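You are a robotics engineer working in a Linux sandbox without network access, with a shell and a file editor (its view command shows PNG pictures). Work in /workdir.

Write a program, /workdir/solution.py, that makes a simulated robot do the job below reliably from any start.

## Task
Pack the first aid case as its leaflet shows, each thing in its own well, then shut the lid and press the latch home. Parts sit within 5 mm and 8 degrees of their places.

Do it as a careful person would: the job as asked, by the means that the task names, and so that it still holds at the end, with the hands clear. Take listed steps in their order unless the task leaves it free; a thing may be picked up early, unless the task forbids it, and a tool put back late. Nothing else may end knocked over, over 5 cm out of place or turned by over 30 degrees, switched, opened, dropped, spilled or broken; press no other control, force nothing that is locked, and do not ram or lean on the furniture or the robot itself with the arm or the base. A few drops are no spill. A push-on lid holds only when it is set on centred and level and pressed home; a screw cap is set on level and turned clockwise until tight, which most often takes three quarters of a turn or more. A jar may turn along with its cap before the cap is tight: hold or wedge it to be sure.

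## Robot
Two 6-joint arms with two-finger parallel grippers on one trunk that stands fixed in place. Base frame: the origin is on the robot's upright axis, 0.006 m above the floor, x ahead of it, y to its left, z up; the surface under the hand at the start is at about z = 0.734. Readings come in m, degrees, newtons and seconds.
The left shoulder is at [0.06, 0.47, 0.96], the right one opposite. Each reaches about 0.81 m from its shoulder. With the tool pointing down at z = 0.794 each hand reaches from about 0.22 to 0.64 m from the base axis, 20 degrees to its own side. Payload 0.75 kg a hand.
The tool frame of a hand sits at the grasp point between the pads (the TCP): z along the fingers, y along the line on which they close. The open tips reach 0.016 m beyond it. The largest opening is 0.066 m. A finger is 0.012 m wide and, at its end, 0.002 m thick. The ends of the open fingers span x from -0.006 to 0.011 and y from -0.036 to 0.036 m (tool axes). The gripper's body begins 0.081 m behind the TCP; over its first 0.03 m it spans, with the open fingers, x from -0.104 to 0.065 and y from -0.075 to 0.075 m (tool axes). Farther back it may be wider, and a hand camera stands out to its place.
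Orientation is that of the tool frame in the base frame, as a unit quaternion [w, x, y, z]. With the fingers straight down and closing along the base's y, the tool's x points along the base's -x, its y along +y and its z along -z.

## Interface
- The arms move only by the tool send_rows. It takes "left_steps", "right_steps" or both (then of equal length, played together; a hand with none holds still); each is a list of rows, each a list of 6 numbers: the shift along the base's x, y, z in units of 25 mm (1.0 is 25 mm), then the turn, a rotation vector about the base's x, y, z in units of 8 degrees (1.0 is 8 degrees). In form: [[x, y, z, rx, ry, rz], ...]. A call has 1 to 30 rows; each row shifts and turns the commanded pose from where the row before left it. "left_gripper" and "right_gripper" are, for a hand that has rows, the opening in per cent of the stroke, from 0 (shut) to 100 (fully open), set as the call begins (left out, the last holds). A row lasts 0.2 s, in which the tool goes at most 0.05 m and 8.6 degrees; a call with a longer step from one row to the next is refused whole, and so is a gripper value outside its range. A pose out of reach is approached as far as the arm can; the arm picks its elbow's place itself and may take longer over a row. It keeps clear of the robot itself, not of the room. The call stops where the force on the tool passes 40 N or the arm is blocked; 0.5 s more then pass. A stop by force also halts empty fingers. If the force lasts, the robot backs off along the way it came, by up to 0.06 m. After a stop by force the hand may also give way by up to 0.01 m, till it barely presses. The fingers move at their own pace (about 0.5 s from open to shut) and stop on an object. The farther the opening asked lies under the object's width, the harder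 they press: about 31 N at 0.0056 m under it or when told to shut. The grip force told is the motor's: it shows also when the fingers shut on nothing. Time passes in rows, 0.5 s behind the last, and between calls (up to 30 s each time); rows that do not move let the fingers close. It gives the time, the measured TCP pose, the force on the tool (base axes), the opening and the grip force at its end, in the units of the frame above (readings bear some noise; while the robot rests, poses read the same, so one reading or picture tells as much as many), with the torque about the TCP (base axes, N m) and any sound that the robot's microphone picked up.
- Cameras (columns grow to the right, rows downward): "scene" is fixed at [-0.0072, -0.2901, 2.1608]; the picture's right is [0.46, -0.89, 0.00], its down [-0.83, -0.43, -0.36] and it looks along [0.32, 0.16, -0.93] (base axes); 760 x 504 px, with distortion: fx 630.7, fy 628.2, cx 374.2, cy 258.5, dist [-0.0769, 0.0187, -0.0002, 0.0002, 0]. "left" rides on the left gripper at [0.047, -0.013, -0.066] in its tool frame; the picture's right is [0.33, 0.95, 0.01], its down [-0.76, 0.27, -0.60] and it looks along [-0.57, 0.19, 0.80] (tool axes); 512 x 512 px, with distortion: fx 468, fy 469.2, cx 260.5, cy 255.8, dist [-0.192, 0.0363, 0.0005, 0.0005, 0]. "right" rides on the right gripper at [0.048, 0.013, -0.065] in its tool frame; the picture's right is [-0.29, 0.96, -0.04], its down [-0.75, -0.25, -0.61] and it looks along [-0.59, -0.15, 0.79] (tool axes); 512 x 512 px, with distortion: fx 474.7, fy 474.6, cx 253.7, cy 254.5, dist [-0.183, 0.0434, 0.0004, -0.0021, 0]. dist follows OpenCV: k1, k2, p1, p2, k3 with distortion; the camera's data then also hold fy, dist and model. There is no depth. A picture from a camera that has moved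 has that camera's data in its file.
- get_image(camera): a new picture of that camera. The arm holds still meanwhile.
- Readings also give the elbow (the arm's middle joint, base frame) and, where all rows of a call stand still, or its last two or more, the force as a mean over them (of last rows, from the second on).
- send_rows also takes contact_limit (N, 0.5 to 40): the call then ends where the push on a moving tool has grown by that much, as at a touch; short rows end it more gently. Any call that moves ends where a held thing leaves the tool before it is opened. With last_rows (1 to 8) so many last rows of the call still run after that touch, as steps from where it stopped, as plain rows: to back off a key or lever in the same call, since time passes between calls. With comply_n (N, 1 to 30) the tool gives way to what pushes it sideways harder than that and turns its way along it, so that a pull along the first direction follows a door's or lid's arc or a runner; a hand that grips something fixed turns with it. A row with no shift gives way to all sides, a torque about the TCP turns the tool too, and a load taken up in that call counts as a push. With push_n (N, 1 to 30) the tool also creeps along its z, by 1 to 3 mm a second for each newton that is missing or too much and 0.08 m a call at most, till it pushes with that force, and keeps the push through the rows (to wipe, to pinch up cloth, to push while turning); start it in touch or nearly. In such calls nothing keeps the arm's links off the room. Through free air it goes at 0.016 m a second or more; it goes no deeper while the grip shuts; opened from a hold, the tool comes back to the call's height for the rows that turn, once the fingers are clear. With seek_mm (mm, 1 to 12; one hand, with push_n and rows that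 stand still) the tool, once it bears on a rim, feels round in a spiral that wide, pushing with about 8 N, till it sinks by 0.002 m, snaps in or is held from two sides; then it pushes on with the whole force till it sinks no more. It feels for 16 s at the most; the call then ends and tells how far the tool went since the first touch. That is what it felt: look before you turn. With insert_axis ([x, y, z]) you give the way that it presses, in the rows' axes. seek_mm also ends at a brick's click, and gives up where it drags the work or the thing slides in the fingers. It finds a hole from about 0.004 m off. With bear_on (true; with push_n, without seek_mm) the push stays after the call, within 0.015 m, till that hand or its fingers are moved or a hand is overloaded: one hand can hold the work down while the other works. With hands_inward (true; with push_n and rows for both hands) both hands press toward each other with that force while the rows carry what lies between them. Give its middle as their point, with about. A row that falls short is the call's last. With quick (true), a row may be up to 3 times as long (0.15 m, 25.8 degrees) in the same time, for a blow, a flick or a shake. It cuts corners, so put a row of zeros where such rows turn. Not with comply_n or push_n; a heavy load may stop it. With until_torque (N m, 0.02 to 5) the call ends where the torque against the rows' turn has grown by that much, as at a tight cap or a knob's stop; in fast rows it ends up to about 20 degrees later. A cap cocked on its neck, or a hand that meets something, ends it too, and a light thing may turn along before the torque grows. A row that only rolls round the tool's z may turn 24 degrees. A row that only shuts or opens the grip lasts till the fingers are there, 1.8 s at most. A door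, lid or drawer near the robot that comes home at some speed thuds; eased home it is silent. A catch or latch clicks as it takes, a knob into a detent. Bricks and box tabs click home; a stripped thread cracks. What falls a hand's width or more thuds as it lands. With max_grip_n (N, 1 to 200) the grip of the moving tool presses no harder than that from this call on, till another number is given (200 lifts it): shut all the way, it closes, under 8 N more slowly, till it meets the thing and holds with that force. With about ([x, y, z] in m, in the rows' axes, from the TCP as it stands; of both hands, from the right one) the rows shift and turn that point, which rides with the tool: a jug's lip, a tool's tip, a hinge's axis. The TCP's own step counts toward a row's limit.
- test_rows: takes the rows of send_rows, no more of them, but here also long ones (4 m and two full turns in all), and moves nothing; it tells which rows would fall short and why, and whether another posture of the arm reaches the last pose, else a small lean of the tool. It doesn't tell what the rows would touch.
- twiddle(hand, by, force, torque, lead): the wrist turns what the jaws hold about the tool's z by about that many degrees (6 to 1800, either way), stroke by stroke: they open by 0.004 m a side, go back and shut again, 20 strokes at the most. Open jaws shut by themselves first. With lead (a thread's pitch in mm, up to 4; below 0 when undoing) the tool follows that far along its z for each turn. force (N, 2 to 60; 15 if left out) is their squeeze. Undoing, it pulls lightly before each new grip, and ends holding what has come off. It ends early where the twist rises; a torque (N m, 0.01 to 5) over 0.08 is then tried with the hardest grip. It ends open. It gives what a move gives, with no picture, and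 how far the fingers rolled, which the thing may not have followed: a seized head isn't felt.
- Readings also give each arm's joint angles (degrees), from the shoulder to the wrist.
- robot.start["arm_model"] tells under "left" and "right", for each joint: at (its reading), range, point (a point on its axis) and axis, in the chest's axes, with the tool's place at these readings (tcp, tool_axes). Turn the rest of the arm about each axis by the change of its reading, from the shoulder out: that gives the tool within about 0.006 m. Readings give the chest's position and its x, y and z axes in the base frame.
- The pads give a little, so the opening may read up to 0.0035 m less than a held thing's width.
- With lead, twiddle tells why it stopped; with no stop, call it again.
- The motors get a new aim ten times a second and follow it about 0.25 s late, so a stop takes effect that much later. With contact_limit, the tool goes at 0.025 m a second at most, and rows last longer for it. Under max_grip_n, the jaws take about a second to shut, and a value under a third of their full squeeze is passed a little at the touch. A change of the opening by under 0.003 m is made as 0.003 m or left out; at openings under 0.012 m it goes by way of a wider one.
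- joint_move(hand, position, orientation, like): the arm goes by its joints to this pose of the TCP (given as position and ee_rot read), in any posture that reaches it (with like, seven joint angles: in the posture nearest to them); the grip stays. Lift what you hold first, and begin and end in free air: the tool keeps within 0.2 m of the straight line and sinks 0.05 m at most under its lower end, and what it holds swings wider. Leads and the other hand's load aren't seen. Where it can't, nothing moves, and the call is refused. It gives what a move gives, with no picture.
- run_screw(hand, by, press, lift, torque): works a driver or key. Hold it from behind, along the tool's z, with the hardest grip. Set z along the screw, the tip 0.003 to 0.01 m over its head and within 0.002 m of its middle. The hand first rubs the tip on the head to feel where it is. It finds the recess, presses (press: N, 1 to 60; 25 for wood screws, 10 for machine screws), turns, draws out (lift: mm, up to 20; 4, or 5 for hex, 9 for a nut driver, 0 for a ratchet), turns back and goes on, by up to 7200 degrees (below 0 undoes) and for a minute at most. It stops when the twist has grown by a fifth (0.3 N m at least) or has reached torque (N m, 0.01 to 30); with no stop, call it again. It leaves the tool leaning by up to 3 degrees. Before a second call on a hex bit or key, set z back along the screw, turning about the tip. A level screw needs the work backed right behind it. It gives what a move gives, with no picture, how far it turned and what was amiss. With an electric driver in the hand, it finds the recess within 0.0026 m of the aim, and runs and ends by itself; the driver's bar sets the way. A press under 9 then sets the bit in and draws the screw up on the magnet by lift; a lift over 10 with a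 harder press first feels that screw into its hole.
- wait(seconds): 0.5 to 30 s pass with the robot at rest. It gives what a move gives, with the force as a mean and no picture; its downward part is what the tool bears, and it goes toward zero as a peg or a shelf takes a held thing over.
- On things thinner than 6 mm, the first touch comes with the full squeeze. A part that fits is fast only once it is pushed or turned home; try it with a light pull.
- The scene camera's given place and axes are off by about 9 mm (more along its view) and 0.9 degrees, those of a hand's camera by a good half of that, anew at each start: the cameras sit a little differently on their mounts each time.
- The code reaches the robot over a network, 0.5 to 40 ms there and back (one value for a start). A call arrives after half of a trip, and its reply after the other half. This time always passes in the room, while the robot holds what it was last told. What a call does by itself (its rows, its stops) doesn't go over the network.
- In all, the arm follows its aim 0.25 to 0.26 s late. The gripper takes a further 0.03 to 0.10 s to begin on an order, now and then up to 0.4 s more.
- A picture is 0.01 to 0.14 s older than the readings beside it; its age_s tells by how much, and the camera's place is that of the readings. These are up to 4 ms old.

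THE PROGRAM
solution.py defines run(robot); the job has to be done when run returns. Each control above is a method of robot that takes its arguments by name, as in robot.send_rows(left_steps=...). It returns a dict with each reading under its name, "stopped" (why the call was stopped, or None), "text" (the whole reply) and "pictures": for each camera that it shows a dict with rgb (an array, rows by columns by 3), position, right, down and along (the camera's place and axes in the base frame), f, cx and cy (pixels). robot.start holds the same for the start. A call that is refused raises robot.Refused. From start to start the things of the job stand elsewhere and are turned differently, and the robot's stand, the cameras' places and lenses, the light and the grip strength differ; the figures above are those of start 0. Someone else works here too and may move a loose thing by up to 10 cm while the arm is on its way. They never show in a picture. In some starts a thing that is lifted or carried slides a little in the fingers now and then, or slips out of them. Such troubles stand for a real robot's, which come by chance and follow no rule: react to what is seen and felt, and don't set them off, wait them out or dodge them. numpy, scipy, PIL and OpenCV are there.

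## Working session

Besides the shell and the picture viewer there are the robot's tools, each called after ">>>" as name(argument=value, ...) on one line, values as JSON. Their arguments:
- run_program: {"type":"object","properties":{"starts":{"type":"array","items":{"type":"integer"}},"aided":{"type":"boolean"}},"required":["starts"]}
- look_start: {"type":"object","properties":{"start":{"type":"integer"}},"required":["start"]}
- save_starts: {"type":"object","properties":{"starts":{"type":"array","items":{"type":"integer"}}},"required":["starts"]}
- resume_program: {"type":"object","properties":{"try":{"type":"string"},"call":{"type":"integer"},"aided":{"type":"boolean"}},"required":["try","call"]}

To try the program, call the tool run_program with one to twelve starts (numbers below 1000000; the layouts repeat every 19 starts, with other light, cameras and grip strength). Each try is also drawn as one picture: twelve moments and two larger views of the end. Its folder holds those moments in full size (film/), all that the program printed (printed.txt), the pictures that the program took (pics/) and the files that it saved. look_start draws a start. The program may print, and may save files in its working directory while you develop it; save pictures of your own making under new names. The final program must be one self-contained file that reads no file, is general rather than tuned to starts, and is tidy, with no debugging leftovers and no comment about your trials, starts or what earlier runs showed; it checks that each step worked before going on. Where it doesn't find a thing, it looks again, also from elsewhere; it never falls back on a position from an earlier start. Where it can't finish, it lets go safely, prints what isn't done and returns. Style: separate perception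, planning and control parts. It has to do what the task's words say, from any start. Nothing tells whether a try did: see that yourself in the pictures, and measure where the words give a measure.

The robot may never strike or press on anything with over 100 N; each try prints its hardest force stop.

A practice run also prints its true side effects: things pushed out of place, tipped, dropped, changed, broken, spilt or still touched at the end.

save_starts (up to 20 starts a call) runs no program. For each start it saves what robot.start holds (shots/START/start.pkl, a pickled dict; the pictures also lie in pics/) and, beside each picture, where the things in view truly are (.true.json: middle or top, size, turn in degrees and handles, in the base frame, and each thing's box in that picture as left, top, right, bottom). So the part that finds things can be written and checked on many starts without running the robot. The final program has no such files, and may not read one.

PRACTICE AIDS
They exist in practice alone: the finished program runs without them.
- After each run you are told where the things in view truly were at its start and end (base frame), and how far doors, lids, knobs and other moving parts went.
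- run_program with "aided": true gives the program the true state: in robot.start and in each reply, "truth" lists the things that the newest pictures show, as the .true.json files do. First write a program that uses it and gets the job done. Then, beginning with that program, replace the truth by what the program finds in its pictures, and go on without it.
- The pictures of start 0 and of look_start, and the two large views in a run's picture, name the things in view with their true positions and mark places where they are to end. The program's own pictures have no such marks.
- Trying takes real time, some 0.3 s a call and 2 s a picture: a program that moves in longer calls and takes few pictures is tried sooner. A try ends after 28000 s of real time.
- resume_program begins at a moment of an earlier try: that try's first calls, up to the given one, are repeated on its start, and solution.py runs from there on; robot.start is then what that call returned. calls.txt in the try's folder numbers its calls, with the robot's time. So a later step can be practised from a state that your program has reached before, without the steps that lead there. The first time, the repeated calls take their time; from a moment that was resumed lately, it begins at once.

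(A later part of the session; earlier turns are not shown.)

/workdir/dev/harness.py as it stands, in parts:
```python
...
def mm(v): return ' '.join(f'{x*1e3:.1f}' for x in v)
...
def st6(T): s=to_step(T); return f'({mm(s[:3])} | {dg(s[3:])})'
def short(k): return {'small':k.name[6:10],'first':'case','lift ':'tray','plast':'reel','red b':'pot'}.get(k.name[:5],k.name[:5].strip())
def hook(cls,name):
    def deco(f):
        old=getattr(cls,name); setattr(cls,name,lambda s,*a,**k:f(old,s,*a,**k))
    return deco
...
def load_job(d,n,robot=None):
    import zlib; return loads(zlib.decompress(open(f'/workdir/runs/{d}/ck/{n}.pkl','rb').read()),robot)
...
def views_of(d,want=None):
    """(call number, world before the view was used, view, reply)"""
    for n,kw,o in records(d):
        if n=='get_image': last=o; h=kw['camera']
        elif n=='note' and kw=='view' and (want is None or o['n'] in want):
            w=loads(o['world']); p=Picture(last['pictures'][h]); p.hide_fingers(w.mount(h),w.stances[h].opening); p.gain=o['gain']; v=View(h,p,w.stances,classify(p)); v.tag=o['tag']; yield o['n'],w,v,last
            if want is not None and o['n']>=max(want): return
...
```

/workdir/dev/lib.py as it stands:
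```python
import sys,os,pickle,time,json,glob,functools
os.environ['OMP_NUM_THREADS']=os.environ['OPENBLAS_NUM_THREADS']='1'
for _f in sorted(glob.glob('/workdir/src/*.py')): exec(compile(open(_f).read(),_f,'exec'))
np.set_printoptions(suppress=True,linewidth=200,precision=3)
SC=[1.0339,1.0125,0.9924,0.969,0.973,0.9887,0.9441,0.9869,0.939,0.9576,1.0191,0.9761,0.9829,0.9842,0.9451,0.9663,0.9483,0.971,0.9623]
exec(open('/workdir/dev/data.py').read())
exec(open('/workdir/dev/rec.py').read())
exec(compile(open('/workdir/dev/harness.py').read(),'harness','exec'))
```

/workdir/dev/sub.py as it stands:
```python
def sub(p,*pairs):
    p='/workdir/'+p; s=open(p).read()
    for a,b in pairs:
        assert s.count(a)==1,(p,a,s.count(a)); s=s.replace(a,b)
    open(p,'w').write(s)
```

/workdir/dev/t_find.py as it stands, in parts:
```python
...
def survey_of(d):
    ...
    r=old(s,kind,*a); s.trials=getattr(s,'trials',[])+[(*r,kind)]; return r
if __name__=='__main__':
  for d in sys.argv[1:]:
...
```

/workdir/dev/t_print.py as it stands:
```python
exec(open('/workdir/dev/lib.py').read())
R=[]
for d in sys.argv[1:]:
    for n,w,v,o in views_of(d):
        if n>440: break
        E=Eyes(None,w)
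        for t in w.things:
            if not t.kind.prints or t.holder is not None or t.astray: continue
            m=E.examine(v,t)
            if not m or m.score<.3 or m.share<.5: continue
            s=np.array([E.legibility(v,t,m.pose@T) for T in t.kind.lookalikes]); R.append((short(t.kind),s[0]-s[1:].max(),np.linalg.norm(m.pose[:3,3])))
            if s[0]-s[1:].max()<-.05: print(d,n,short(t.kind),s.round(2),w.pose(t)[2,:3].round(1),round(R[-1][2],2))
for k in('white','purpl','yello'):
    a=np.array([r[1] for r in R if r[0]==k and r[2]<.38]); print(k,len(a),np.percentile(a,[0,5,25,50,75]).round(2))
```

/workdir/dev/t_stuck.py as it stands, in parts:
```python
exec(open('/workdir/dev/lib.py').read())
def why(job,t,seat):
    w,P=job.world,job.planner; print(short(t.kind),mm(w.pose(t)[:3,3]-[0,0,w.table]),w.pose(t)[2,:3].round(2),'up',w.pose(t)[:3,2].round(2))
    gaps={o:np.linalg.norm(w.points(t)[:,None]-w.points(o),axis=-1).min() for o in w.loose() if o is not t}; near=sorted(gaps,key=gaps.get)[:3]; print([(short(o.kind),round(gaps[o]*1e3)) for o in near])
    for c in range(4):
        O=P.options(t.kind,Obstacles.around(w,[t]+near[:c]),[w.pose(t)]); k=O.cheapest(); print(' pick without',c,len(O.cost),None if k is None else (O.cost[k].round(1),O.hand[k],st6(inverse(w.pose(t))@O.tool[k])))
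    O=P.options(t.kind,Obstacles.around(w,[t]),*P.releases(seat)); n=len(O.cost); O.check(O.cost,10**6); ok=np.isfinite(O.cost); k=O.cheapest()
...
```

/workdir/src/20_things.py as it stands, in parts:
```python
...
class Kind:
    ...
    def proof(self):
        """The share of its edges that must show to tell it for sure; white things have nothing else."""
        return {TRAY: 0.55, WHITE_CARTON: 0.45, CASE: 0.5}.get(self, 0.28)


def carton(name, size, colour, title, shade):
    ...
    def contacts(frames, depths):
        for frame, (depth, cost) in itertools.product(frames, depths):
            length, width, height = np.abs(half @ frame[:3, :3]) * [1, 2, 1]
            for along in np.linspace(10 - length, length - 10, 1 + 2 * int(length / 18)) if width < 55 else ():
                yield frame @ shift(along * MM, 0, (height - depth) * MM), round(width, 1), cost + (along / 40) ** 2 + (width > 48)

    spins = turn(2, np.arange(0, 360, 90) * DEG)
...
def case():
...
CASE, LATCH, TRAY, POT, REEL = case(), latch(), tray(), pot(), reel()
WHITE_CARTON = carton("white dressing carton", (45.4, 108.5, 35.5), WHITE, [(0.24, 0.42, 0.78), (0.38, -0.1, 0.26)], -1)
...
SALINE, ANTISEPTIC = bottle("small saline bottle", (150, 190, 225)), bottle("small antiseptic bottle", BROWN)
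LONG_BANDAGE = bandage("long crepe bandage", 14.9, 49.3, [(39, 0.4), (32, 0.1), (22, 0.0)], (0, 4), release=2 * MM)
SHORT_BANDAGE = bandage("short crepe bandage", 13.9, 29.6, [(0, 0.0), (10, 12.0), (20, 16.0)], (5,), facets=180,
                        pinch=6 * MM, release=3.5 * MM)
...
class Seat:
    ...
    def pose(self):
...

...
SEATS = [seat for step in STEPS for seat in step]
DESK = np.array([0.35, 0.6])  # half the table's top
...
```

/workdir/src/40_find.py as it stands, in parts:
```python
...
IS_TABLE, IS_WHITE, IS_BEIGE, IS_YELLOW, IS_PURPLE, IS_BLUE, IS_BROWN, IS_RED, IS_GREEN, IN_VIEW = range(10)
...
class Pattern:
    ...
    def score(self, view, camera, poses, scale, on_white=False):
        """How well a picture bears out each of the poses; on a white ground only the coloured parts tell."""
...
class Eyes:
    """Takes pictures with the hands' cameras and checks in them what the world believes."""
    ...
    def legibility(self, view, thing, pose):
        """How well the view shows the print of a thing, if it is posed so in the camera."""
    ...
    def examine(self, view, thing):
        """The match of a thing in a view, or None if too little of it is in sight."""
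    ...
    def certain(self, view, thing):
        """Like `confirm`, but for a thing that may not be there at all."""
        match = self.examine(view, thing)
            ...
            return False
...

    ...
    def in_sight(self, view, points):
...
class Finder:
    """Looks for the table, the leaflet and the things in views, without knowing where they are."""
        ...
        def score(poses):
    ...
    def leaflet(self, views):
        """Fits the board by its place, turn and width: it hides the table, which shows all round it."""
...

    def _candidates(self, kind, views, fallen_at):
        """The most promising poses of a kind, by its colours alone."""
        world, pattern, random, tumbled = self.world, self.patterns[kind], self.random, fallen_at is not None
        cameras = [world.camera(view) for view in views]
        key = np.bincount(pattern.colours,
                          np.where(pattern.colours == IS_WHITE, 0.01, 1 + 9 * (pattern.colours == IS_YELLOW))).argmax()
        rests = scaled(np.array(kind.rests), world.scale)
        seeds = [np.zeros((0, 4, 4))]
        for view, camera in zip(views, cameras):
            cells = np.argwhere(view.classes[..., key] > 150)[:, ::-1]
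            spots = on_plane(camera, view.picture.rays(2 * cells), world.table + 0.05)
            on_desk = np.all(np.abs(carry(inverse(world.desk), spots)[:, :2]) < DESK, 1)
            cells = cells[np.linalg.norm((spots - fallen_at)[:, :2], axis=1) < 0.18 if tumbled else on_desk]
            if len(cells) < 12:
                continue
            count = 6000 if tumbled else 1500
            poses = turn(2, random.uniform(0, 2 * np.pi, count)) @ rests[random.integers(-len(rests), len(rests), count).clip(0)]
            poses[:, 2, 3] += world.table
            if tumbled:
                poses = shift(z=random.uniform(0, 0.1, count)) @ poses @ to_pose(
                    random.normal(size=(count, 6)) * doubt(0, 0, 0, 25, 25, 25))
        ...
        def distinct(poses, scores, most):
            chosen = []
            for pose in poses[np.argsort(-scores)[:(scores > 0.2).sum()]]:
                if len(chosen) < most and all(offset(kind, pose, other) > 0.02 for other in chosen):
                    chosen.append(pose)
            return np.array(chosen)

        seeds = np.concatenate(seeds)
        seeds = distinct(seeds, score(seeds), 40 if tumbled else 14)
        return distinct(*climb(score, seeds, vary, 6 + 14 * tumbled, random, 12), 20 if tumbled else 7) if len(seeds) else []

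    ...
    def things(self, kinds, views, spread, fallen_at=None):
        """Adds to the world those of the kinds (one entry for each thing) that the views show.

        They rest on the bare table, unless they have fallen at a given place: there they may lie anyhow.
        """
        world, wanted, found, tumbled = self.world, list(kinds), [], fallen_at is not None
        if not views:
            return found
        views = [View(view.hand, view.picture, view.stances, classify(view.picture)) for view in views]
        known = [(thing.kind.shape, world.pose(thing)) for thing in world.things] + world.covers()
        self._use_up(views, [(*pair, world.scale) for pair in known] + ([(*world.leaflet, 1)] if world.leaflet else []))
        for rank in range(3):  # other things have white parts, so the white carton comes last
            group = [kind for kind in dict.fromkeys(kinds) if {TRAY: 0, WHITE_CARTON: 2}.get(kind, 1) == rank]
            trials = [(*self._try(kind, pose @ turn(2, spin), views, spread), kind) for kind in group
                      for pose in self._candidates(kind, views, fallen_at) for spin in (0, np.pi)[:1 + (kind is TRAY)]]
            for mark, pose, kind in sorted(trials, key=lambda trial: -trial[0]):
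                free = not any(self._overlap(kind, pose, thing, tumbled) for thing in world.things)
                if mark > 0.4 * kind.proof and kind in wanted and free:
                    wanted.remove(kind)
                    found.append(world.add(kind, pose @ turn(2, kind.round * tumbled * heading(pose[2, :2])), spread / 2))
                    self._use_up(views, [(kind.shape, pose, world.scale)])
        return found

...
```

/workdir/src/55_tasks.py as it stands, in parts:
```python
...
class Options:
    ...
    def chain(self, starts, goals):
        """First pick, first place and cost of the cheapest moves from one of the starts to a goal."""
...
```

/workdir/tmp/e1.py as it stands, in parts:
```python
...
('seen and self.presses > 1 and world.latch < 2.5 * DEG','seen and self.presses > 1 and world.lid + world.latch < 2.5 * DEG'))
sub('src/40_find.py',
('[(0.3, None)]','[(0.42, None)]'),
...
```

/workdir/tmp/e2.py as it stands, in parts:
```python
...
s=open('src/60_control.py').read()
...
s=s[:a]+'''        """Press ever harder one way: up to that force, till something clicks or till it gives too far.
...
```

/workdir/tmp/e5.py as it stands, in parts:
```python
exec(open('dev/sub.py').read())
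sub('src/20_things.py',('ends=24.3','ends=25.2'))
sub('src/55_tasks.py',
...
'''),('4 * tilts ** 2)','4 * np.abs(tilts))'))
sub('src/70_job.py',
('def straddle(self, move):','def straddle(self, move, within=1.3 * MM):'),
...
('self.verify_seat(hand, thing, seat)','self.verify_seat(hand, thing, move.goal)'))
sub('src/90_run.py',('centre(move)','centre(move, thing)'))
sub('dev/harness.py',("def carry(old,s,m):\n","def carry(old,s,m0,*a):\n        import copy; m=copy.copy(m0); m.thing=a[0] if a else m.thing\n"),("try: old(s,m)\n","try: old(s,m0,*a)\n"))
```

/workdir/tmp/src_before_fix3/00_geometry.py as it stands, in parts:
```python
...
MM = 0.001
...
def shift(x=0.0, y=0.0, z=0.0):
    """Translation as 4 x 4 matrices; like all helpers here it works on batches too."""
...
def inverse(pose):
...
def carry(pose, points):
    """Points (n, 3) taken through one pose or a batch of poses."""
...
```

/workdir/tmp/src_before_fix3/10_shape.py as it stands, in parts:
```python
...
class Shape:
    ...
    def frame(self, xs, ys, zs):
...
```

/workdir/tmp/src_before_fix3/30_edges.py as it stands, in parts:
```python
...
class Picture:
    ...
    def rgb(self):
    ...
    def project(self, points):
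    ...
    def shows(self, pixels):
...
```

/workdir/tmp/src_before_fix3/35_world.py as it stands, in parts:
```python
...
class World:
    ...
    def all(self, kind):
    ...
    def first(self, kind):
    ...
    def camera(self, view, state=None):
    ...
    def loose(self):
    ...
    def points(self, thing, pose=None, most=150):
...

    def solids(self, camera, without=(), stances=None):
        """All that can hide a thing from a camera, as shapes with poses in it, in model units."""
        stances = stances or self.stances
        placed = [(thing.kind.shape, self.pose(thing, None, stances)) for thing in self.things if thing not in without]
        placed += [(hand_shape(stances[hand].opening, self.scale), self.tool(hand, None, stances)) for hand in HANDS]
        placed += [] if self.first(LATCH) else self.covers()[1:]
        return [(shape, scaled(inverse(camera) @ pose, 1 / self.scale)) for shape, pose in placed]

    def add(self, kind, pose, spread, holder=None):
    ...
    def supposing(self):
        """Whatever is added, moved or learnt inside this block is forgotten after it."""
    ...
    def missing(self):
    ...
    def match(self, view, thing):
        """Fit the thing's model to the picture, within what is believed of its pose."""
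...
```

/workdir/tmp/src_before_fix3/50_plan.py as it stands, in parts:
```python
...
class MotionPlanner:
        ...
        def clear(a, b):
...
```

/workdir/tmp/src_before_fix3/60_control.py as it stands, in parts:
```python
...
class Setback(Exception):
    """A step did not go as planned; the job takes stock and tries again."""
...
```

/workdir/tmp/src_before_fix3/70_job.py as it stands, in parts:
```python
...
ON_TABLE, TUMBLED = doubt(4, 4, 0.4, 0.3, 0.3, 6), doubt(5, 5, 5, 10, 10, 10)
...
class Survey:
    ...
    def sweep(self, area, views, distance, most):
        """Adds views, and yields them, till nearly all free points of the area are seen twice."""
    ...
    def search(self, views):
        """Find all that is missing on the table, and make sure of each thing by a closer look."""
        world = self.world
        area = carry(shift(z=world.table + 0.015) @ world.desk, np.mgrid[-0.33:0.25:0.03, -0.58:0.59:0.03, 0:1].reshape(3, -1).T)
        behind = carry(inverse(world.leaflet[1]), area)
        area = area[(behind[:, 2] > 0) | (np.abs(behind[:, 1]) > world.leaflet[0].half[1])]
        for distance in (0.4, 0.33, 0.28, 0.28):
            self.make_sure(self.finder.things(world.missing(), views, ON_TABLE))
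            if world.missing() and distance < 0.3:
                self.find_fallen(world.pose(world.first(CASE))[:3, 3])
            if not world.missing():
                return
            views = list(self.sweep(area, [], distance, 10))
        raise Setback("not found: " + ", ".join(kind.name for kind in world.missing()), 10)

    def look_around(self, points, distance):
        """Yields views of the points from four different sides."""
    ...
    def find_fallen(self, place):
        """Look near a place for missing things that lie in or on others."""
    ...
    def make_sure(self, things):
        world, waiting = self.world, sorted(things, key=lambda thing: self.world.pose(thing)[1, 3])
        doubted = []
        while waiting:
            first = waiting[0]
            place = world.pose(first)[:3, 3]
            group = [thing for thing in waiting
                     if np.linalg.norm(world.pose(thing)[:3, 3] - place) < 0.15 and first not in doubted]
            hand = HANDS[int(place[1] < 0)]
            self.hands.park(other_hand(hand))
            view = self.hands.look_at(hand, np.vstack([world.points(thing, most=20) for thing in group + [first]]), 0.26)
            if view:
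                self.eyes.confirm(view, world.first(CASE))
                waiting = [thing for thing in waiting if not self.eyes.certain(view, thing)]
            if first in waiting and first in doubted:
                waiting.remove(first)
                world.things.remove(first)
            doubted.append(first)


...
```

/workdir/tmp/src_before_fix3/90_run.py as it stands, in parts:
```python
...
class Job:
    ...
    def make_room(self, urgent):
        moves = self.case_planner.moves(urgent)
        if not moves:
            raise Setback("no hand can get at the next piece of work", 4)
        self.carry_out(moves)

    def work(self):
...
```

```bash
cd /workdir && sed -i 's/^job=load_job(.060_start3816.*$//' dev/t_stuck.py && python3 dev/t_stuck.py; grep -n "SETBACK\|MOVE" runs/060_start3812/log.txt | head -5; awk '/MOVE/{exit} {print}' runs/060_start3812/log.txt | grep -v "move\|case sc" | cut -c1-100 | awk '{printf "%s | ", $0} END{print ""}' | cut -c1-4500; python3 - <<'EOF'
exec(open('/workdir/dev/lib.py').read())
job=load_job('060_start3815',359); w=job.world
for t in w.all(LONG_BANDAGE): print(mm(w.pose(t)[:3,3]), mm(carry(inverse(w.leaflet[1]),w.pose(t)[None,:3,3])[0]), w.leaflet[0].half)
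EOF
```

```text
long 719.5 -288.4 12.9 [-1.  0.  0.] up [-0.02 -1.    0.  ]
[('reel', 87), ('tray', 166), ('reel', 298)]
 pick without 0 0 None
 pick without 1 0 None
 pick without 2 0 None
 pick without 3 0 None
 seat 18598 11059 (np.float64(0.6), np.int64(1)) tilts [ 0.  5. 10. 15. 20. 25. 30. 35. 40. 45. 50. 55. 60. 65. 70. 75.]
(16.75, -51.35, 4.0) (378.1 -29.4 741.6 | -0.0 -0.0 -91.6)
100:[206] SETBACK not found: small antiseptic bottle ['search']
113:[239] MOVE white r spot c1 grip (0.0 4.3 15.2 | 116.4 -116.4 20.5) cpu 120
150:[261] MOVE tray r spot c2 grip (-3.4 0.0 24.0 | 179.3 -0.0 15.7) cpu 123
194:[285] MOVE case r spot c1 grip (-6.3 -4.3 69.4 | -116.4 -116.4 -20.5) cpu 127
212:[303] MOVE long r spot c6 grip (-6.3 -0.0 -39.3 | -79.6 -0.0 -161.4) cpu 211
[7] PIC l take_stock begin | [10] PIC l begin calibrate | [12] PIC l begin calibrate | [14] PIC l begin calibrate | [17] PIC l begin calibrate | [19] PIC l begin calibrate | [22] PIC r begin calibrate | [25] PIC r begin calibrate | [27] PIC r begin calibrate | [30] PIC r begin calibrate | [32] PIC r begin calibrate | [35] PIC l begin sweep | [38] PIC r begin sweep | [41] PIC l begin sweep | [44] PIC r begin sweep | [46] PIC r begin sweep | [49] PIC l begin sweep | [52] PIC r begin sweep | [54] PIC r begin sweep | [57] PIC r search make_sure | [59] PIC r search make_sure | [61] PIC r search make_sure | [63] PIC r search make_sure | [65] PIC r search make_sure | [68] PIC l search make_sure | [70] PIC l search make_sure | [72] PIC l search make_sure | [75] PIC r search sweep | [78] PIC l search sweep | [81] PIC r search sweep | [84] PIC l search sweep | [87] PIC r search sweep | [90] PIC r search sweep | [93] PIC r search sweep | [96] PIC r search sweep | [98] PIC r search sweep | [100] PIC r search sweep | [102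] PIC r search sweep | [105] PIC r search sweep | [108] PIC l search sweep | [110] PIC l search sweep | [113] PIC r search sweep | [116] PIC r search sweep | [118] PIC r search sweep | [121] PIC l search sweep | [125] PIC r search sweep | [128] PIC r search sweep | [131] PIC l find_fallen look_around | [133] PIC l find_fallen look_around | [136] PIC r find_fallen look_around | [139] PIC r find_fallen look_around | [141] PIC r search sweep | [143] PIC r search sweep | [147] PIC l search sweep | [149] PIC l search sweep | [153] PIC r search sweep | [156] PIC r search sweep | [159] PIC r search sweep | [162] PIC l search sweep | [165] PIC r search sweep | [167] PIC r search sweep | [170] PIC l find_fallen look_around | [172] PIC l find_fallen look_around | [175] PIC r find_fallen look_around | [177] PIC r find_fallen look_around | [179] PIC r search sweep | [181] PIC r search sweep | [185] PIC l search sweep | [189] PIC r search sweep | [193] PIC l search sweep | [196] PIC r search sweep | [198] PIC r search sweep | [201] PIC l search sweep | [204] PIC r search sweep | [206] PIC r search sweep | [206] SETBACK not found: small antiseptic bottle ['search'] | [209] PIC r search sweep | [212] PIC l search sweep | [215] PIC r search sweep | [219] PIC l search sweep | [223] PIC r search sweep | [226] PIC r search sweep | [229] PIC r search sweep | [232] PIC l search sweep | [235] PIC r search sweep | [237] PIC r search sweep | [239] PIC r search make_sure | 
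378.1 -46.9 792.2 -110.8 299.3 320.5 [0.155 0.207 0.002]
427.2 -48.3 791.4 -88.5 299.5 276.8 [0.155 0.207 0.002]
719.5 -288.4 751.9 17.5 69.1 -6.6 [0.155 0.207 0.002]
```

```bash
cd /workdir && cat > dev/t_hidden.py <<'EOF'
exec(open('/workdir/dev/lib.py').read())
d='060_start3812'; job=load_job(d,239); W=job.world; P=W.pose(W.first(ANTISEPTIC)); print(mm(P[:3,3]),'in case',mm((inverse(W.pose(W.first(CASE)))@P)[:3,3]),'desk',mm(carry(inverse(W.desk),P[None,:3,3])[0]),st6(W.pose(W.first(CASE))))
F=None
for n,w,v,o in views_of(d):
    if n>239: break
    E=Eyes(None,w); F=F or Finder(w,E); F.world=w; F.eyes=E
    w.things=[t for t in w.things if t.kind is not ANTISEPTIC]
    vis=E.in_sight(v,carry(P,ANTISEPTIC.shape.skin[:100]*w.scale)).mean(); ps=F.patterns[ANTISEPTIC].score(v,w.camera(v),P[None],w.scale)[0]
    t=w.add(ANTISEPTIC,P,ON_TABLE); m=E.examine(v,t)
    if m: print(n,v.hand[0],f'vis {vis:.2f} pat {ps:.2f} sc {m.score:.2f} col {m.colour:.2f} sh {m.share:.2f} d {np.linalg.norm(m.pose[:3,3]):.2f}')
EOF
python3 dev/t_hidden.py
```

```text
616.4 -114.3 788.8 in case -52.0 147.2 55.0 desk 39.7 106.0 788.8 (469.8 -168.2 733.8 | -0.0 -0.1 -89.3)
7 l vis 0.97 pat -0.01 sc 0.49 col 0.64 sh 1.00 d 0.60
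10 l vis 0.02 pat -0.18 sc 0.41 col 0.60 sh 0.98 d 0.56
12 l vis 0.07 pat -0.21 sc 0.40 col 0.77 sh 0.33 d 0.50
14 l vis 0.05 pat 0.05 sc 0.35 col 0.58 sh 0.66 d 0.53
17 l vis 0.00 pat -0.04 sc 0.42 col 0.58 sh 1.00 d 0.58
19 l vis 0.00 pat 0.14 sc 0.37 col 0.52 sh 0.85 d 0.51
22 r vis 0.00 pat -0.04 sc 0.37 col 0.66 sh 0.50 d 0.44
25 r vis 0.00 pat -0.03 sc 0.35 col 0.63 sh 0.33 d 0.46
27 r vis 0.00 pat 0.05 sc 0.36 col 0.63 sh 0.70 d 0.46
30 r vis 0.00 pat -0.00 sc 0.39 col 0.67 sh 1.00 d 0.48
44 r vis 0.00 pat 0.15 sc 0.19 col 0.49 sh 0.07 d 0.63
46 r vis 0.00 pat 0.01 sc 0.34 col 0.60 sh 1.00 d 0.68
52 r vis 0.00 pat -0.19 sc 0.33 col 0.39 sh 1.00 d 0.47
54 r vis 0.00 pat -0.21 sc 0.32 col 0.35 sh 1.00 d 0.52
63 r vis 0.04 pat 0.16 sc 0.24 col 0.60 sh 0.68 d 0.37
75 r vis 0.00 pat 0.07 sc 0.35 col 0.43 sh 0.21 d 0.81
87 r vis 0.16 pat 0.09 sc 0.16 col 0.48 sh 0.70 d 0.51
90 r vis 0.00 pat 0.02 sc 0.37 col 0.63 sh 1.00 d 0.46
93 r vis 0.01 pat -0.10 sc 0.13 col 0.42 sh 0.94 d 0.43
96 r vis 0.00 pat 0.05 sc 0.37 col 0.70 sh 0.97 d 0.44
98 r vis 0.00 pat -0.22 sc 0.31 col 0.34 sh 1.00 d 0.46
110 l vis 0.02 pat 0.01 sc 0.43 col 0.63 sh 0.80 d 0.68
113 r vis 0.00 pat -0.09 sc 0.29 col 0.52 sh 1.00 d 0.60
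116 r vis 0.00 pat -0.01 sc 0.14 col 0.33 sh 0.84 d 0.40
118 r vis 0.27 pat -0.01 sc 0.26 col 0.42 sh 1.00 d 0.37
125 r vis 0.13 pat 0.02 sc 0.32 col 0.49 sh 1.00 d 0.59
128 r vis 0.00 pat 0.08 sc 0.42 col 0.71 sh 0.99 d 0.33
131 l vis 0.05 pat -0.05 sc 0.15 col 0.91 sh 0.21 d 0.35
133 l vis 0.01 pat 0.19 sc 0.40 col 0.77 sh 0.23 d 0.33
136 r vis 0.05 pat 0.26 sc 0.39 col 0.83 sh 0.42 d 0.34
139 r vis 0.01 pat -0.20 sc 0.42 col 0.67 sh 0.21 d 0.40
147 l vis 0.27 pat 0.17 sc 0.58 col 0.60 sh 0.30 d 0.64
153 r vis 0.66 pat 0.31 sc 0.48 col 0.43 sh 0.77 d 0.52
170 l vis 0.04 pat 0.06 sc 0.30 col 0.67 sh 0.66 d 0.38
175 r vis 0.07 pat 0.07 sc 0.33 col 0.73 sh 0.94 d 0.38
181 r vis 0.94 pat 0.41 sc 0.44 col 0.46 sh 1.00 d 0.50
185 l vis 0.12 pat 0.09 sc 0.34 col 0.24 sh 0.36 d 0.65
196 r vis 0.34 pat -0.04 sc 0.32 col 0.44 sh 1.00 d 0.47
204 r vis 0.00 pat 0.15 sc 0.36 col 0.64 sh 0.61 d 0.38
206 r vis 0.00 pat -0.25 sc 0.15 col 0.41 sh 1.00 d 0.38
219 l vis 0.40 pat 0.23 sc 0.53 col 0.37 sh 0.59 d 0.77
223 r vis 0.40 pat -0.06 sc 0.35 col 0.46 sh 1.00 d 0.50
226 r vis 0.00 pat 0.02 sc 0.39 col 0.62 sh 0.80 d 0.42
229 r vis 0.90 pat 0.18 sc 0.42 col 0.43 sh 0.97 d 0.39
239 r vis 0.04 pat 0.05 sc 0.37 col 0.76 sh 0.99 d 0.28
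```

```bash
cd /workdir && cat > tmp/v.py <<'EOF'
exec(open('/workdir/dev/lib.py').read())
d='060_start3812'; job=load_job(d,239); W=job.world; P=W.pose(W.first(ANTISEPTIC))
COL=np.array([(60,120,60),(255,255,255),(220,190,140),(255,230,0),(160,60,220),(80,160,255),(140,80,20),(255,0,0),(0,255,0)],np.uint8)
rows=[]
for n,w,v,o in views_of(d,[7,181,229,128,96]):
    c=v.picture.project(carry(inverse(w.camera(v)),P[None,:3,3]))[0]; r=int(470*.085/np.linalg.norm(P[:3,3]-w.camera(v)[:3,3]))
    M=np.array([[150/r,0,150-c[0]*150/r],[0,150/r,150-c[1]*150/r]])
    a=cv2.warpAffine(np.clip(v.picture.rgb,0,255).astype(np.uint8),M,(300,300)); cl=COL[v.classes[...,:9].argmax(-1)]*(v.classes[...,:9].max(-1,keepdims=True)>100)
    b=cv2.warpAffine(cv2.resize(cl.astype(np.uint8),None,fx=2,fy=2,interpolation=cv2.INTER_NEAREST),M,(300,300),flags=cv2.INTER_NEAREST); rows.append(np.vstack([a,b]))
cv2.imwrite('tmp/show.png',np.hstack(rows)[...,::-1])
EOF
python3 tmp/v.py
```

```text
(no output)
```

View /workdir/tmp/show.png

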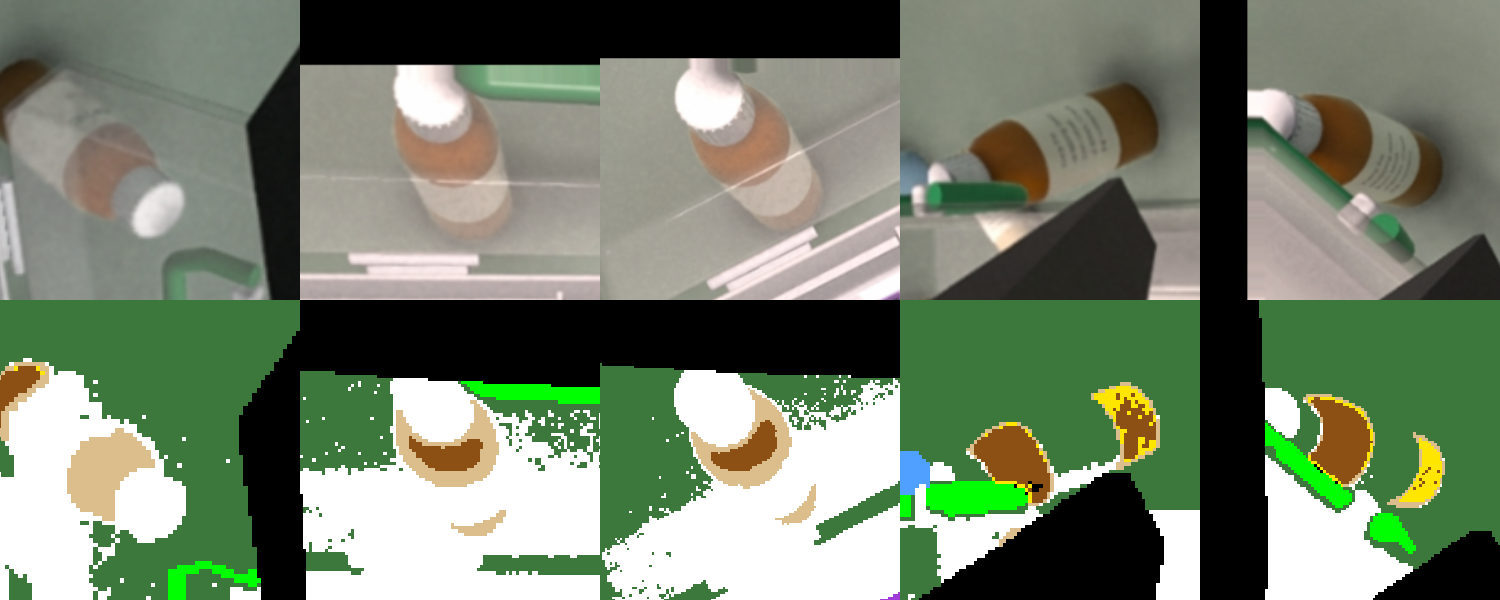

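```bash
cd /workdir && cat > tmp/e.py <<'EOF'
exec(open('dev/sub.py').read())
sub('src/35_world.py',('''    def solids(self, camera,''','''    def behind_leaflet(self, points):
        if not self.leaflet:
            return np.zeros(len(points), bool)
        shape, pose = self.leaflet
        local = carry(inverse(pose), points)
        return (local[:, 2] < 5 * MM) & (np.abs(local[:, 1]) < shape.half[1])

    def solids(self, camera,'''))
sub('src/40_find.py',('''    def _candidates(self, kind, views, fallen_at):
        """The most promising poses of a kind, by its colours alone."""''','''    def _candidates(self, kind, views, fallen_at, least):
        """The most promising poses of a kind, by its colours alone."""'''),
('(scores > 0.2).sum()','(scores > least).sum()'),
('''        for rank in range(3):  # other''','''        least = 0.2 if tumbled or CASE in kinds or len(kinds) > 3 else 0.0  # the last few may be veiled or in deep shade
        for rank in range(3):  # other'''),
('self._candidates(kind, views, fallen_at) for','self._candidates(kind, views, fallen_at, least) for'),
('''kind in wanted and free:''','''kind in wanted and free and not world.behind_leaflet(pose[None, :3, 3])[0]:'''))
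sub('src/70_job.py',('''        behind = carry(inverse(world.leaflet[1]), area)
        area = area[(behind[:, 2] > 0) | (np.abs(behind[:, 1]) > world.leaflet[0].half[1])]
        for distance in (0.4, 0.33, 0.28, 0.28):
            self.make_sure(self.finder.things(world.missing(), views, ON_TABLE))
            if world.missing() and distance < 0.3:
                self.find_fallen(world.pose(world.first(CASE))[:3, 3])
            if not world.missing():
                return
            views = list(self.sweep(area, [], distance, 10))
        raise Setback("not found: " + ", ".join(kind.name for kind in world.missing()), 10)
''','''        area, case = area[~world.behind_leaflet(area)], world.pose(world.first(CASE))
        behind_lid = carry(case, np.mgrid[-0.12:0.13:0.03, 0.13:0.21:0.035, 0.01:0.06:0.04].reshape(3, -1).T)
        for distance in (0.42, 0.38, 0.33, 0.28):
            if world.missing():
                views = views or [*self.sweep(area, [], distance, 10), *self.look_around(behind_lid, 0.3)]
                self.make_sure(self.finder.things(world.missing(), views, ON_TABLE))
                views.clear()
            if world.missing() and distance < 0.35:
                self.find_fallen(case[:3, 3])
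        if world.missing():
            raise Setback("not found: " + ", ".join(kind.name for kind in world.missing()), 7)
'''),
('''                waiting = [thing for thing in waiting if not self.eyes.certain(view, thing)]
            if first in waiting and first in doubted:
                waiting.remove(first)
                world.things.remove(first)
            doubted.append(first)
''','''                for thing in [thing for thing in waiting if self.eyes.certain(view, thing)]:
                    waiting.remove(thing)
                    if thing.kind.prints:
                        self.read_print(thing, view)
            if first in waiting and first in doubted:
                waiting.remove(first)
                world.things.remove(first)
            doubted.append(first)

    def read_print(self, thing, view):
        """Tell by its print which way up a carton is; its outline doesn't show that."""
        world, twins = self.world, thing.kind.lookalikes
        marks = 0.05 * (world.pose(thing) @ twins)[:, 2, 2]
        for view in itertools.chain([view], self.look_around(world.points(thing), 0.22)):
            if (match := self.eyes.examine(view, thing)) and match.score > 0.3:
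                marks += [self.eyes.legibility(view, thing, match.pose @ twin) for twin in twins]
            if np.diff(np.sort(marks))[-1] > 0.25:
                break
        twin = twins[marks.argmax()]
        heights = np.abs([thing.anchor[2, :3], (thing.anchor @ twin)[2, :3]]) @ thing.kind.shape.half
        thing.anchor = shift(z=heights[1] - heights[0]) @ thing.anchor @ twin
'''))
sub('src/20_things.py',('''                yield frame @ shift(along * MM, 0, (height - depth) * MM), round(width, 1), cost + (along / 40) ** 2 + (width > 48)
''','''                yield frame @ shift(along * MM, 0, (height - depth) * MM), width, cost + (along / 40) ** 2 + (width > 48)
'''),('np.abs(half @ frame[:3, :3]) * [1, 2, 1]','np.abs(half @ frame[:3, :3].round()) * [1, 2, 1]'))
EOF
python3 tmp/e.py; cat > dev/t_phantom.py <<'EOF'
exec(open('/workdir/dev/lib.py').read())
for d in sys.argv[1:]:
    d=d.split('/')[-1]; first=min(int(f[:-4]) for f in os.listdir(f'runs/{d}/ck')); V=[]
    for n,w,v,o in views_of(d):
        if n>min(first,110): break
        v.picture._smooth=None; V.append(v)
    w=load_job(d,first).world; E=Eyes(None,w); F=Finder(w,E); out=[]; t0=time.time()
    far=[v for v in V if v.tag!='x'][11:21]
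    for kind in dict.fromkeys(s.kind for s in SEATS):
        with w.supposing():
            for t in F.things([kind],far,ON_TABLE):
                ms=[m for v in V if (m:=E.examine(v,t)) and m.share>.6]
                ms.sort(key=lambda m:np.linalg.norm(m.pose[:3,3]))
                out.append(f'{short(kind)}{"*"*(kind in load_job(d,first).world.missing())} at {mm(w.pose(t)[:2,3])} '+' '.join(f'{m.score:.2f}/{m.colour:.2f}' for m in ms[:3]))
    print(d,round(time.time()-t0),' | '.join(out),flush=True)
EOF
(python3 dev/t_phantom.py runs/060_start381[1-4] > tmp/a.txt &  python3 dev/t_phantom.py runs/060_start381[5-8] runs/048_start1011 > tmp/b.txt; wait); cat tmp/a.txt tmp/b.txt
grep -h -A4 "PIC . verify look_with" runs/0[4-6]*/log.txt | grep "long sc\|short sc" | awk '{print $2,$4}' | sort | awk '{a[$1]=a[$1]" "$2} END{for(k in a) print k,substr(a[k],1,200)}'
```

```text
060_start3811 21 white at 926.6 191.1 0.18/1.00 0.29/0.98 0.22/1.00
060_start3812 22 white at 475.3 -837.4 0.21/1.00 0.15/1.00 0.17/1.00
060_start3813 20 white at 238.4 -590.1 0.19/1.00 | long at 783.3 541.5 0.19/0.65
060_start3814 23 white at 437.4 568.3 0.19/1.00 0.24/1.00 0.29/0.85 | sali at 255.5 -593.7 0.06/0.06 0.05/0.26
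060_start3815 21 white at 744.7 -679.2 0.22/1.00 0.21/1.00 0.22/1.00 | long at 434.2 362.7 0.50/0.99 0.49/0.98 0.45/0.99 | short at 435.2 362.3 0.36/0.99 0.26/0.97 0.40/1.00
060_start3816 20 white at 258.7 371.0 0.63/0.99 0.13/1.00 0.21/0.92 | long at 811.3 456.8 0.19/0.59 | short at 824.8 453.5 0.14/0.56
060_start3818 23 white at 987.4 36.6 0.24/0.96 0.17/0.95 0.21/0.99
048_start1011 19 white at 364.6 -706.4 0.22/1.00 0.18/1.00 0.21/1.00
short  0.17 0.34 0.38 0.39 0.41
long  0.43 0.43 0.44 0.47 0.47 0.47 0.47 0.48 0.48 0.48 0.48 0.50 0.54
```

```bash
cd /workdir && python3 dev/t_print.py 060_start3811 060_start3812 060_start3813 060_start3815 060_start3816 060_start3818 2>&1 | tail -5; cat > tmp/v.py <<'EOF'
exec(open('/workdir/dev/lib.py').read())
d='060_start3816'; first=min(int(f[:-4]) for f in os.listdir(f'runs/{d}/ck')); V=[]
for n,w,v,o in views_of(d):
    if n>min(first,110): break
    v.n=n; V.append(v)
w=load_job(d,first).world; E=Eyes(None,w); F=Finder(w,E)
t,=F.things([WHITE_CARTON],V[11:21],ON_TABLE); print(w.pose(t).round(3),carry(inverse(w.desk),w.pose(t)[None,:3,3]))
for v in V:
    m=E.examine(v,t)
    if m: print(v.n,f'{m.score:.2f} {m.share:.2f} {m.count}',[round(E.legibility(v,t,m.pose@T),2) for T in t.kind.lookalikes])
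EOF
python3 tmp/v.py
```

```text
060_start3812 429 purpl [0.01 0.   0.   0.48] [0. 1. 0.] 0.16
060_start3812 433 purpl [0.   0.   0.   0.47] [0. 1. 0.] 0.13
white 27 [0.24 0.26 0.41 0.65 0.73]
purpl 31 [-1.2  -0.47  0.43  0.64  0.73]
yello 24 [0.   0.   0.3  0.63 0.91]
[[-0.994 -0.112  0.008  0.259]
 [ 0.112 -0.994 -0.001  0.371]
 [ 0.008 -0.     1.     0.752]
 [ 0.     0.     0.     1.   ]] [[-0.363  0.471  0.752]]
39 0.63 0.78 194 [np.float64(0.0), 0.0]
45 0.13 0.98 226 [np.float64(0.01), np.float64(0.06)]
51 0.21 1.00 280 [np.float64(0.0), 0.0]
```

```bash
cd /workdir && cat > tmp/e.py <<'EOF'
exec(open('dev/sub.py').read())
sub('src/35_world.py',('''    def behind_leaflet(self, points):
        if not self.leaflet:
            return np.zeros(len(points), bool)
        shape, pose = self.leaflet
        local = carry(inverse(pose), points)
        return (local[:, 2] < 5 * MM) & (np.abs(local[:, 1]) < shape.half[1])
''','''    def over_desk(self, points):
        """Whether points lie over the table, and not behind the leaflet."""
        inside = np.all(np.abs(carry(inverse(self.desk), points)[:, :2]) < DESK, 1)
        if self.leaflet:
            local = carry(inverse(self.leaflet[1]), points)
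            inside &= (local[:, 2] > 5 * MM) | (np.abs(local[:, 1]) > self.leaflet[0].half[1])
        return inside
'''))
sub('src/40_find.py',('''kind in wanted and free and not world.behind_leaflet(pose[None, :3, 3])[0]:''','''kind in wanted and free and world.over_desk(pose[None, :3, 3])[0]:'''),
('''            on_desk = np.all(np.abs(carry(inverse(world.desk), spots)[:, :2]) < DESK, 1)
''',''),('if tumbled else on_desk]','if tumbled else world.over_desk(spots)]'))
sub('src/70_job.py',('area[~world.behind_leaflet(area)]','area[world.over_desk(area)]'),
('''                    if thing.kind.prints:
                        self.read_print(thing, view)
''','''                    if thing.kind.prints and not self.read_print(thing, view) and thing.kind is WHITE_CARTON:
                        world.things.remove(thing)
'''),
('''        """Tell by its print which way up a carton is; its outline doesn't show that."""''','''        """Find by its print which way up a carton is, as its outline doesn't show that; tells whether any print shows."""'''),
('''@ thing.anchor @ twin
''','''@ thing.anchor @ twin
        return marks.max() > 0.2
'''))
sub('src/20_things.py',('CASE: 0.5}.get(self, 0.28)','CASE: 0.5}.get(self, 0.33 if self.soft else 0.28)'))
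sub('src/90_run.py',('''        if not moves:
            raise Setback("no hand''','''        if not moves:
            for thing in self.world.loose():  # perhaps it doesn't lie as believed
                thing.astray = any(seat in urgent and seat.kind is thing.kind for seat in SEATS)
            raise Setback("no hand'''))
EOF
python3 tmp/e.py; awk 'length>130 {print FILENAME": "FNR}' src/*.py; (python3 dev/t_find.py runs/060_start381[1-4] > tmp/a.txt &  python3 dev/t_find.py runs/060_start381[5-8] > tmp/b.txt; wait); cat tmp/a.txt tmp/b.txt; cat dev/t_mock.py | head -20; cat dev/stub.sh
```

```text
060_start3811 19 found 13 26 wrong [] anti:32 long:43 long:45 | bad yello:49 short:43 short:36
060_start3812 19 found 12 25 wrong ['purpl'] anti:9 pot:24 sali:32 | bad yello:46 tray:46 tray:46
060_start3813 18 found 13 24 wrong [] sali:39 long:50 long:50 | bad yello:52 yello:52 tray:44
060_start3814 19 found 12 25 wrong [] long:-1 long:46 short:48 | bad yello:53 tray:44 short:40
060_start3815 18 found 12 25 wrong [] long:-1 sali:42 long:46 | bad yello:48 yello:45 yello:43
060_start3816 17 found 13 24 wrong [] sali:26 pot:34 reel:41 | bad yello:44 tray:40 tray:40
060_start3818 20 found 13 26 wrong [] sali:33 reel:35 long:41 | bad yello:40 yello:40 short:40
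exec(open('/workdir/dev/lib.py').read()); exec(open('/workdir/dev/mock.py').read())
for d in sys.argv[1:]:
    d=d.split('/')[-1]; job=surveyed(d); w=job.world; r=mock(job,f'/workdir/tmp/mock_{d}.txt'); t0=time.time(); G.pic=0
    try: job.work()
    except Setback as e: print(d,e,[f.name for f in traceback.extract_tb(e.__traceback__) if 'src' in f.filename]); open(f'/workdir/tmp/stuck_{d}.pkl','wb').write(dumps(job.world))
    G.log.close(); print(d,'calls',r.n,'rows',r.rows,'pics',G.pic,'cpu',round(time.time()-t0),', '.join(' '.join(l.split()[2:6]).replace(' seat','') for l in open(G.log.name) if ' MOVE ' in l),flush=True)
#!/bin/bash
# stub.sh [DIR CALL [MOVES]]
cat > /workdir/solution.py <<E
exec(open('/workdir/dev/lib.py').read())
def run(robot): dev_run(robot,$([ -n "$1" ] && echo "('$1',$2)" || echo None),${PAT:-12},${3:-999})
E
```

```bash
cd /workdir && cat > tmp/e.py <<'EOF'
exec(open('dev/sub.py').read())
sub('src/40_find.py',('''    def _candidates(self, kind, views, fallen_at, least):
        """The most promising poses of a kind, by its colours alone."""
        world, pattern, random, tumbled = self.world, self.patterns[kind], self.random, fallen_at is not None
''','''    def _candidates(self, kind, sought, views, fallen_at):
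        """The most promising poses of one of the sought kinds, by its colours alone."""
        world, pattern, random, tumbled = self.world, self.patterns[kind], self.random, fallen_at is not None
        least = 0.2 if tumbled or kind is CASE or len(sought) > 3 else 0.0  # the last few may be veiled or in deep shade
        enough = 20 if tumbled else 2 + 5 * sought.count(kind)
'''),
('''        least = 0.2 if tumbled or CASE in kinds or len(kinds) > 3 else 0.0  # the last few may be veiled or in deep shade
        for rank''','''        for rank'''),
('self._candidates(kind, views, fallen_at, least)','self._candidates(kind, kinds, views, fallen_at)'),
('score(seeds), 40 if tumbled else 14)','score(seeds), 2 * enough)'),('random, 12), 20 if tumbled else 7)','random, 12), enough)'))
EOF
python3 tmp/e.py; (python3 dev/t_find.py runs/060_start3814 > tmp/a.txt &  python3 dev/t_find.py runs/060_start3815 > tmp/b.txt; wait); cat tmp/a.txt tmp/b.txt; PAT=25 dev/stub.sh; cat solution.py; df -h . | tail -1
```

```text
060_start3814 19 found 13 27 wrong [] long:45 long:47 short:48 | bad yello:53 tray:44 short:40
060_start3815 18 found 11 28 wrong [] long:-1 short:-1 sali:41 | bad yello:48 yello:45 yello:43
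exec(open('/workdir/dev/lib.py').read())
def run(robot): dev_run(robot,None,25,999)
/dev/vda        252G   12G   70G  15% /
```

```bash
cd /workdir && cat > tmp/v.py <<'EOF'
__name__='x'
exec(open('/workdir/dev/t_find.py').read().replace("if __name__=='__main__':","if 0:"))
EOF
cat > tmp/v.py <<'EOF'
exec(open('/workdir/dev/t_find.py').read().replace("if __name__=='__main__':","if 0:"))
w,V,true=survey_of('060_start3815'); E=Eyes(None,w); F=Finder(w,E)
COL=np.array([(60,120,60),(255,255,255),(220,190,140),(255,230,0),(160,60,220),(80,160,255),(140,80,20),(255,0,0),(0,255,0)],np.uint8); rows=[]
for k,P in true:
    if not k.soft: continue
    ps=np.array([F.patterns[k].score(v,w.camera(v),P[None],w.scale)[0] for v in V]); print(short(k),mm(P[:3,3]),w.over_desk(P[None,:3,3]),np.sort(ps)[-4:].round(2))
    for j in np.argsort([-E.in_sight(v,carry(P,k.shape.skin[:50])).mean() for v in V])[:2]:
        v=V[j]; c=v.picture.project(carry(inverse(w.camera(v)),P[None,:3,3]))[0]; r=int(470*.075/np.linalg.norm(P[:3,3]-w.camera(v)[:3,3]))
        M=np.array([[100/r,0,100-c[0]*100/r],[0,100/r,100-c[1]*100/r]])
        a=cv2.warpAffine(np.clip(v.picture.rgb,0,255).astype(np.uint8),M,(200,200)); cl=COL[v.classes[...,:9].argmax(-1)]*(v.classes[...,:9].max(-1,keepdims=True)>100)
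        b=cv2.warpAffine(cv2.resize(cl.astype(np.uint8),None,fx=2,fy=2,interpolation=cv2.INTER_NEAREST),M,(200,200),flags=cv2.INTER_NEAREST); rows.append(np.vstack([a,b]))
cv2.imwrite('tmp/show.png',np.hstack(rows)[...,::-1])
EOF
python3 tmp/v.py
```

```text
long 589.6 316.2 749.6 [ True] [0.27 0.31 0.5  0.64]
long 404.6 63.2 749.6 [ True] [0.57 0.64 0.64 0.81]
long 424.6 365.2 749.6 [ True] [0.22 0.46 0.5  0.63]
short 419.6 267.2 747.6 [ True] [0.36 0.42 0.44 0.47]
```

View /workdir/tmp/show.png

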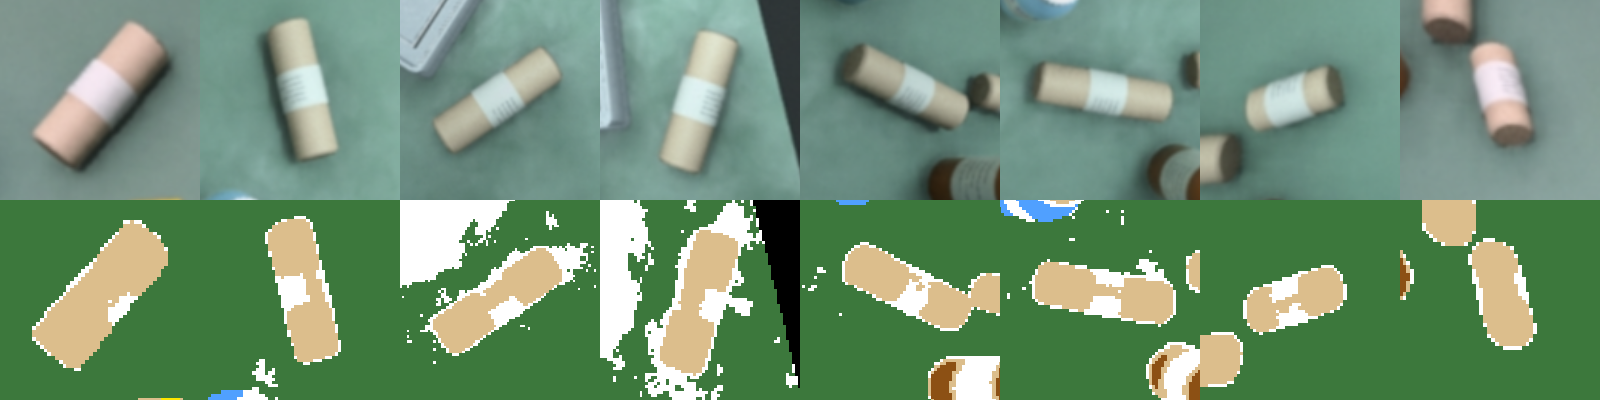

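```bash
cd /workdir && cat > tmp/v.py <<'EOF'
exec(open('/workdir/dev/t_find.py').read().replace("if __name__=='__main__':","if 0:"))
w,V,true=survey_of('060_start3815'); E=Eyes(None,w); F=Finder(w,E)
@hook(Finder,'_candidates')
def _(old,s,kind,sought,views,f):
    r=old(s,kind,sought,views,f)
    if kind is SHORT_BANDAGE:
        print([int((v.classes[...,IS_BEIGE]>150).sum()) for v in views])
        cv2.imwrite('tmp/show.png',np.vstack([np.hstack([np.where(v.classes[...,IS_BEIGE,None]>150,(255,0,255),np.clip(v.picture.rgb[::2,::2],0,255)).astype(np.uint8) for v in views[k:k+6]]) for k in (0,6,12)])[...,::-1])
    if kind.soft:
        for P in r: print(short(kind),mm(P[:3,3]),P[2,2].round(1),np.sort([s.patterns[kind].score(v,w.camera(v),P[None],w.scale)[0] for v in views])[-3:].round(2))
    return r
F.things([TRAY,LONG_BANDAGE,SHORT_BANDAGE,POT],V,ON_TABLE)
EOF
python3 tmp/v.py
```

```text
long 405.5 64.1 748.8 0.0 [0.67 0.78 0.84]
long 820.5 -169.3 748.8 0.0 [0.64 0.74 0.76]
long 594.2 318.6 748.8 0.0 [0.56 0.74 0.77]
long 853.7 -172.3 748.8 0.0 [0.57 0.73 0.76]
long 715.5 -358.3 748.8 0.0 [0.62 0.66 0.71]
long 718.6 -207.2 748.8 0.0 [0.66 0.66 0.69]
long 717.2 -273.2 748.8 0.0 [0.59 0.62 0.73]
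[2503, 5890, 7873, 5529, 2523, 4369, 6288, 2034, 3226, 1510, 4604, 5966, 10142, 1449, 10248, 16982, 9758, 11960]
short 422.8 267.3 747.9 0.0 [0.53 0.76 0.83]
short 860.0 -170.2 747.9 0.0 [0.57 0.66 0.69]
short 371.6 16.0 747.9 0.0 [0.53 0.65 0.68]
short 504.5 -121.3 764.2 1.0 [0.62 0.74 0.78]
short 525.8 -101.4 764.2 1.0 [0.68 0.72 0.76]
short 841.2 -168.8 747.9 0.0 [0.52 0.62 0.67]
short 713.6 -365.9 747.9 0.0 [0.55 0.64 0.64]
```

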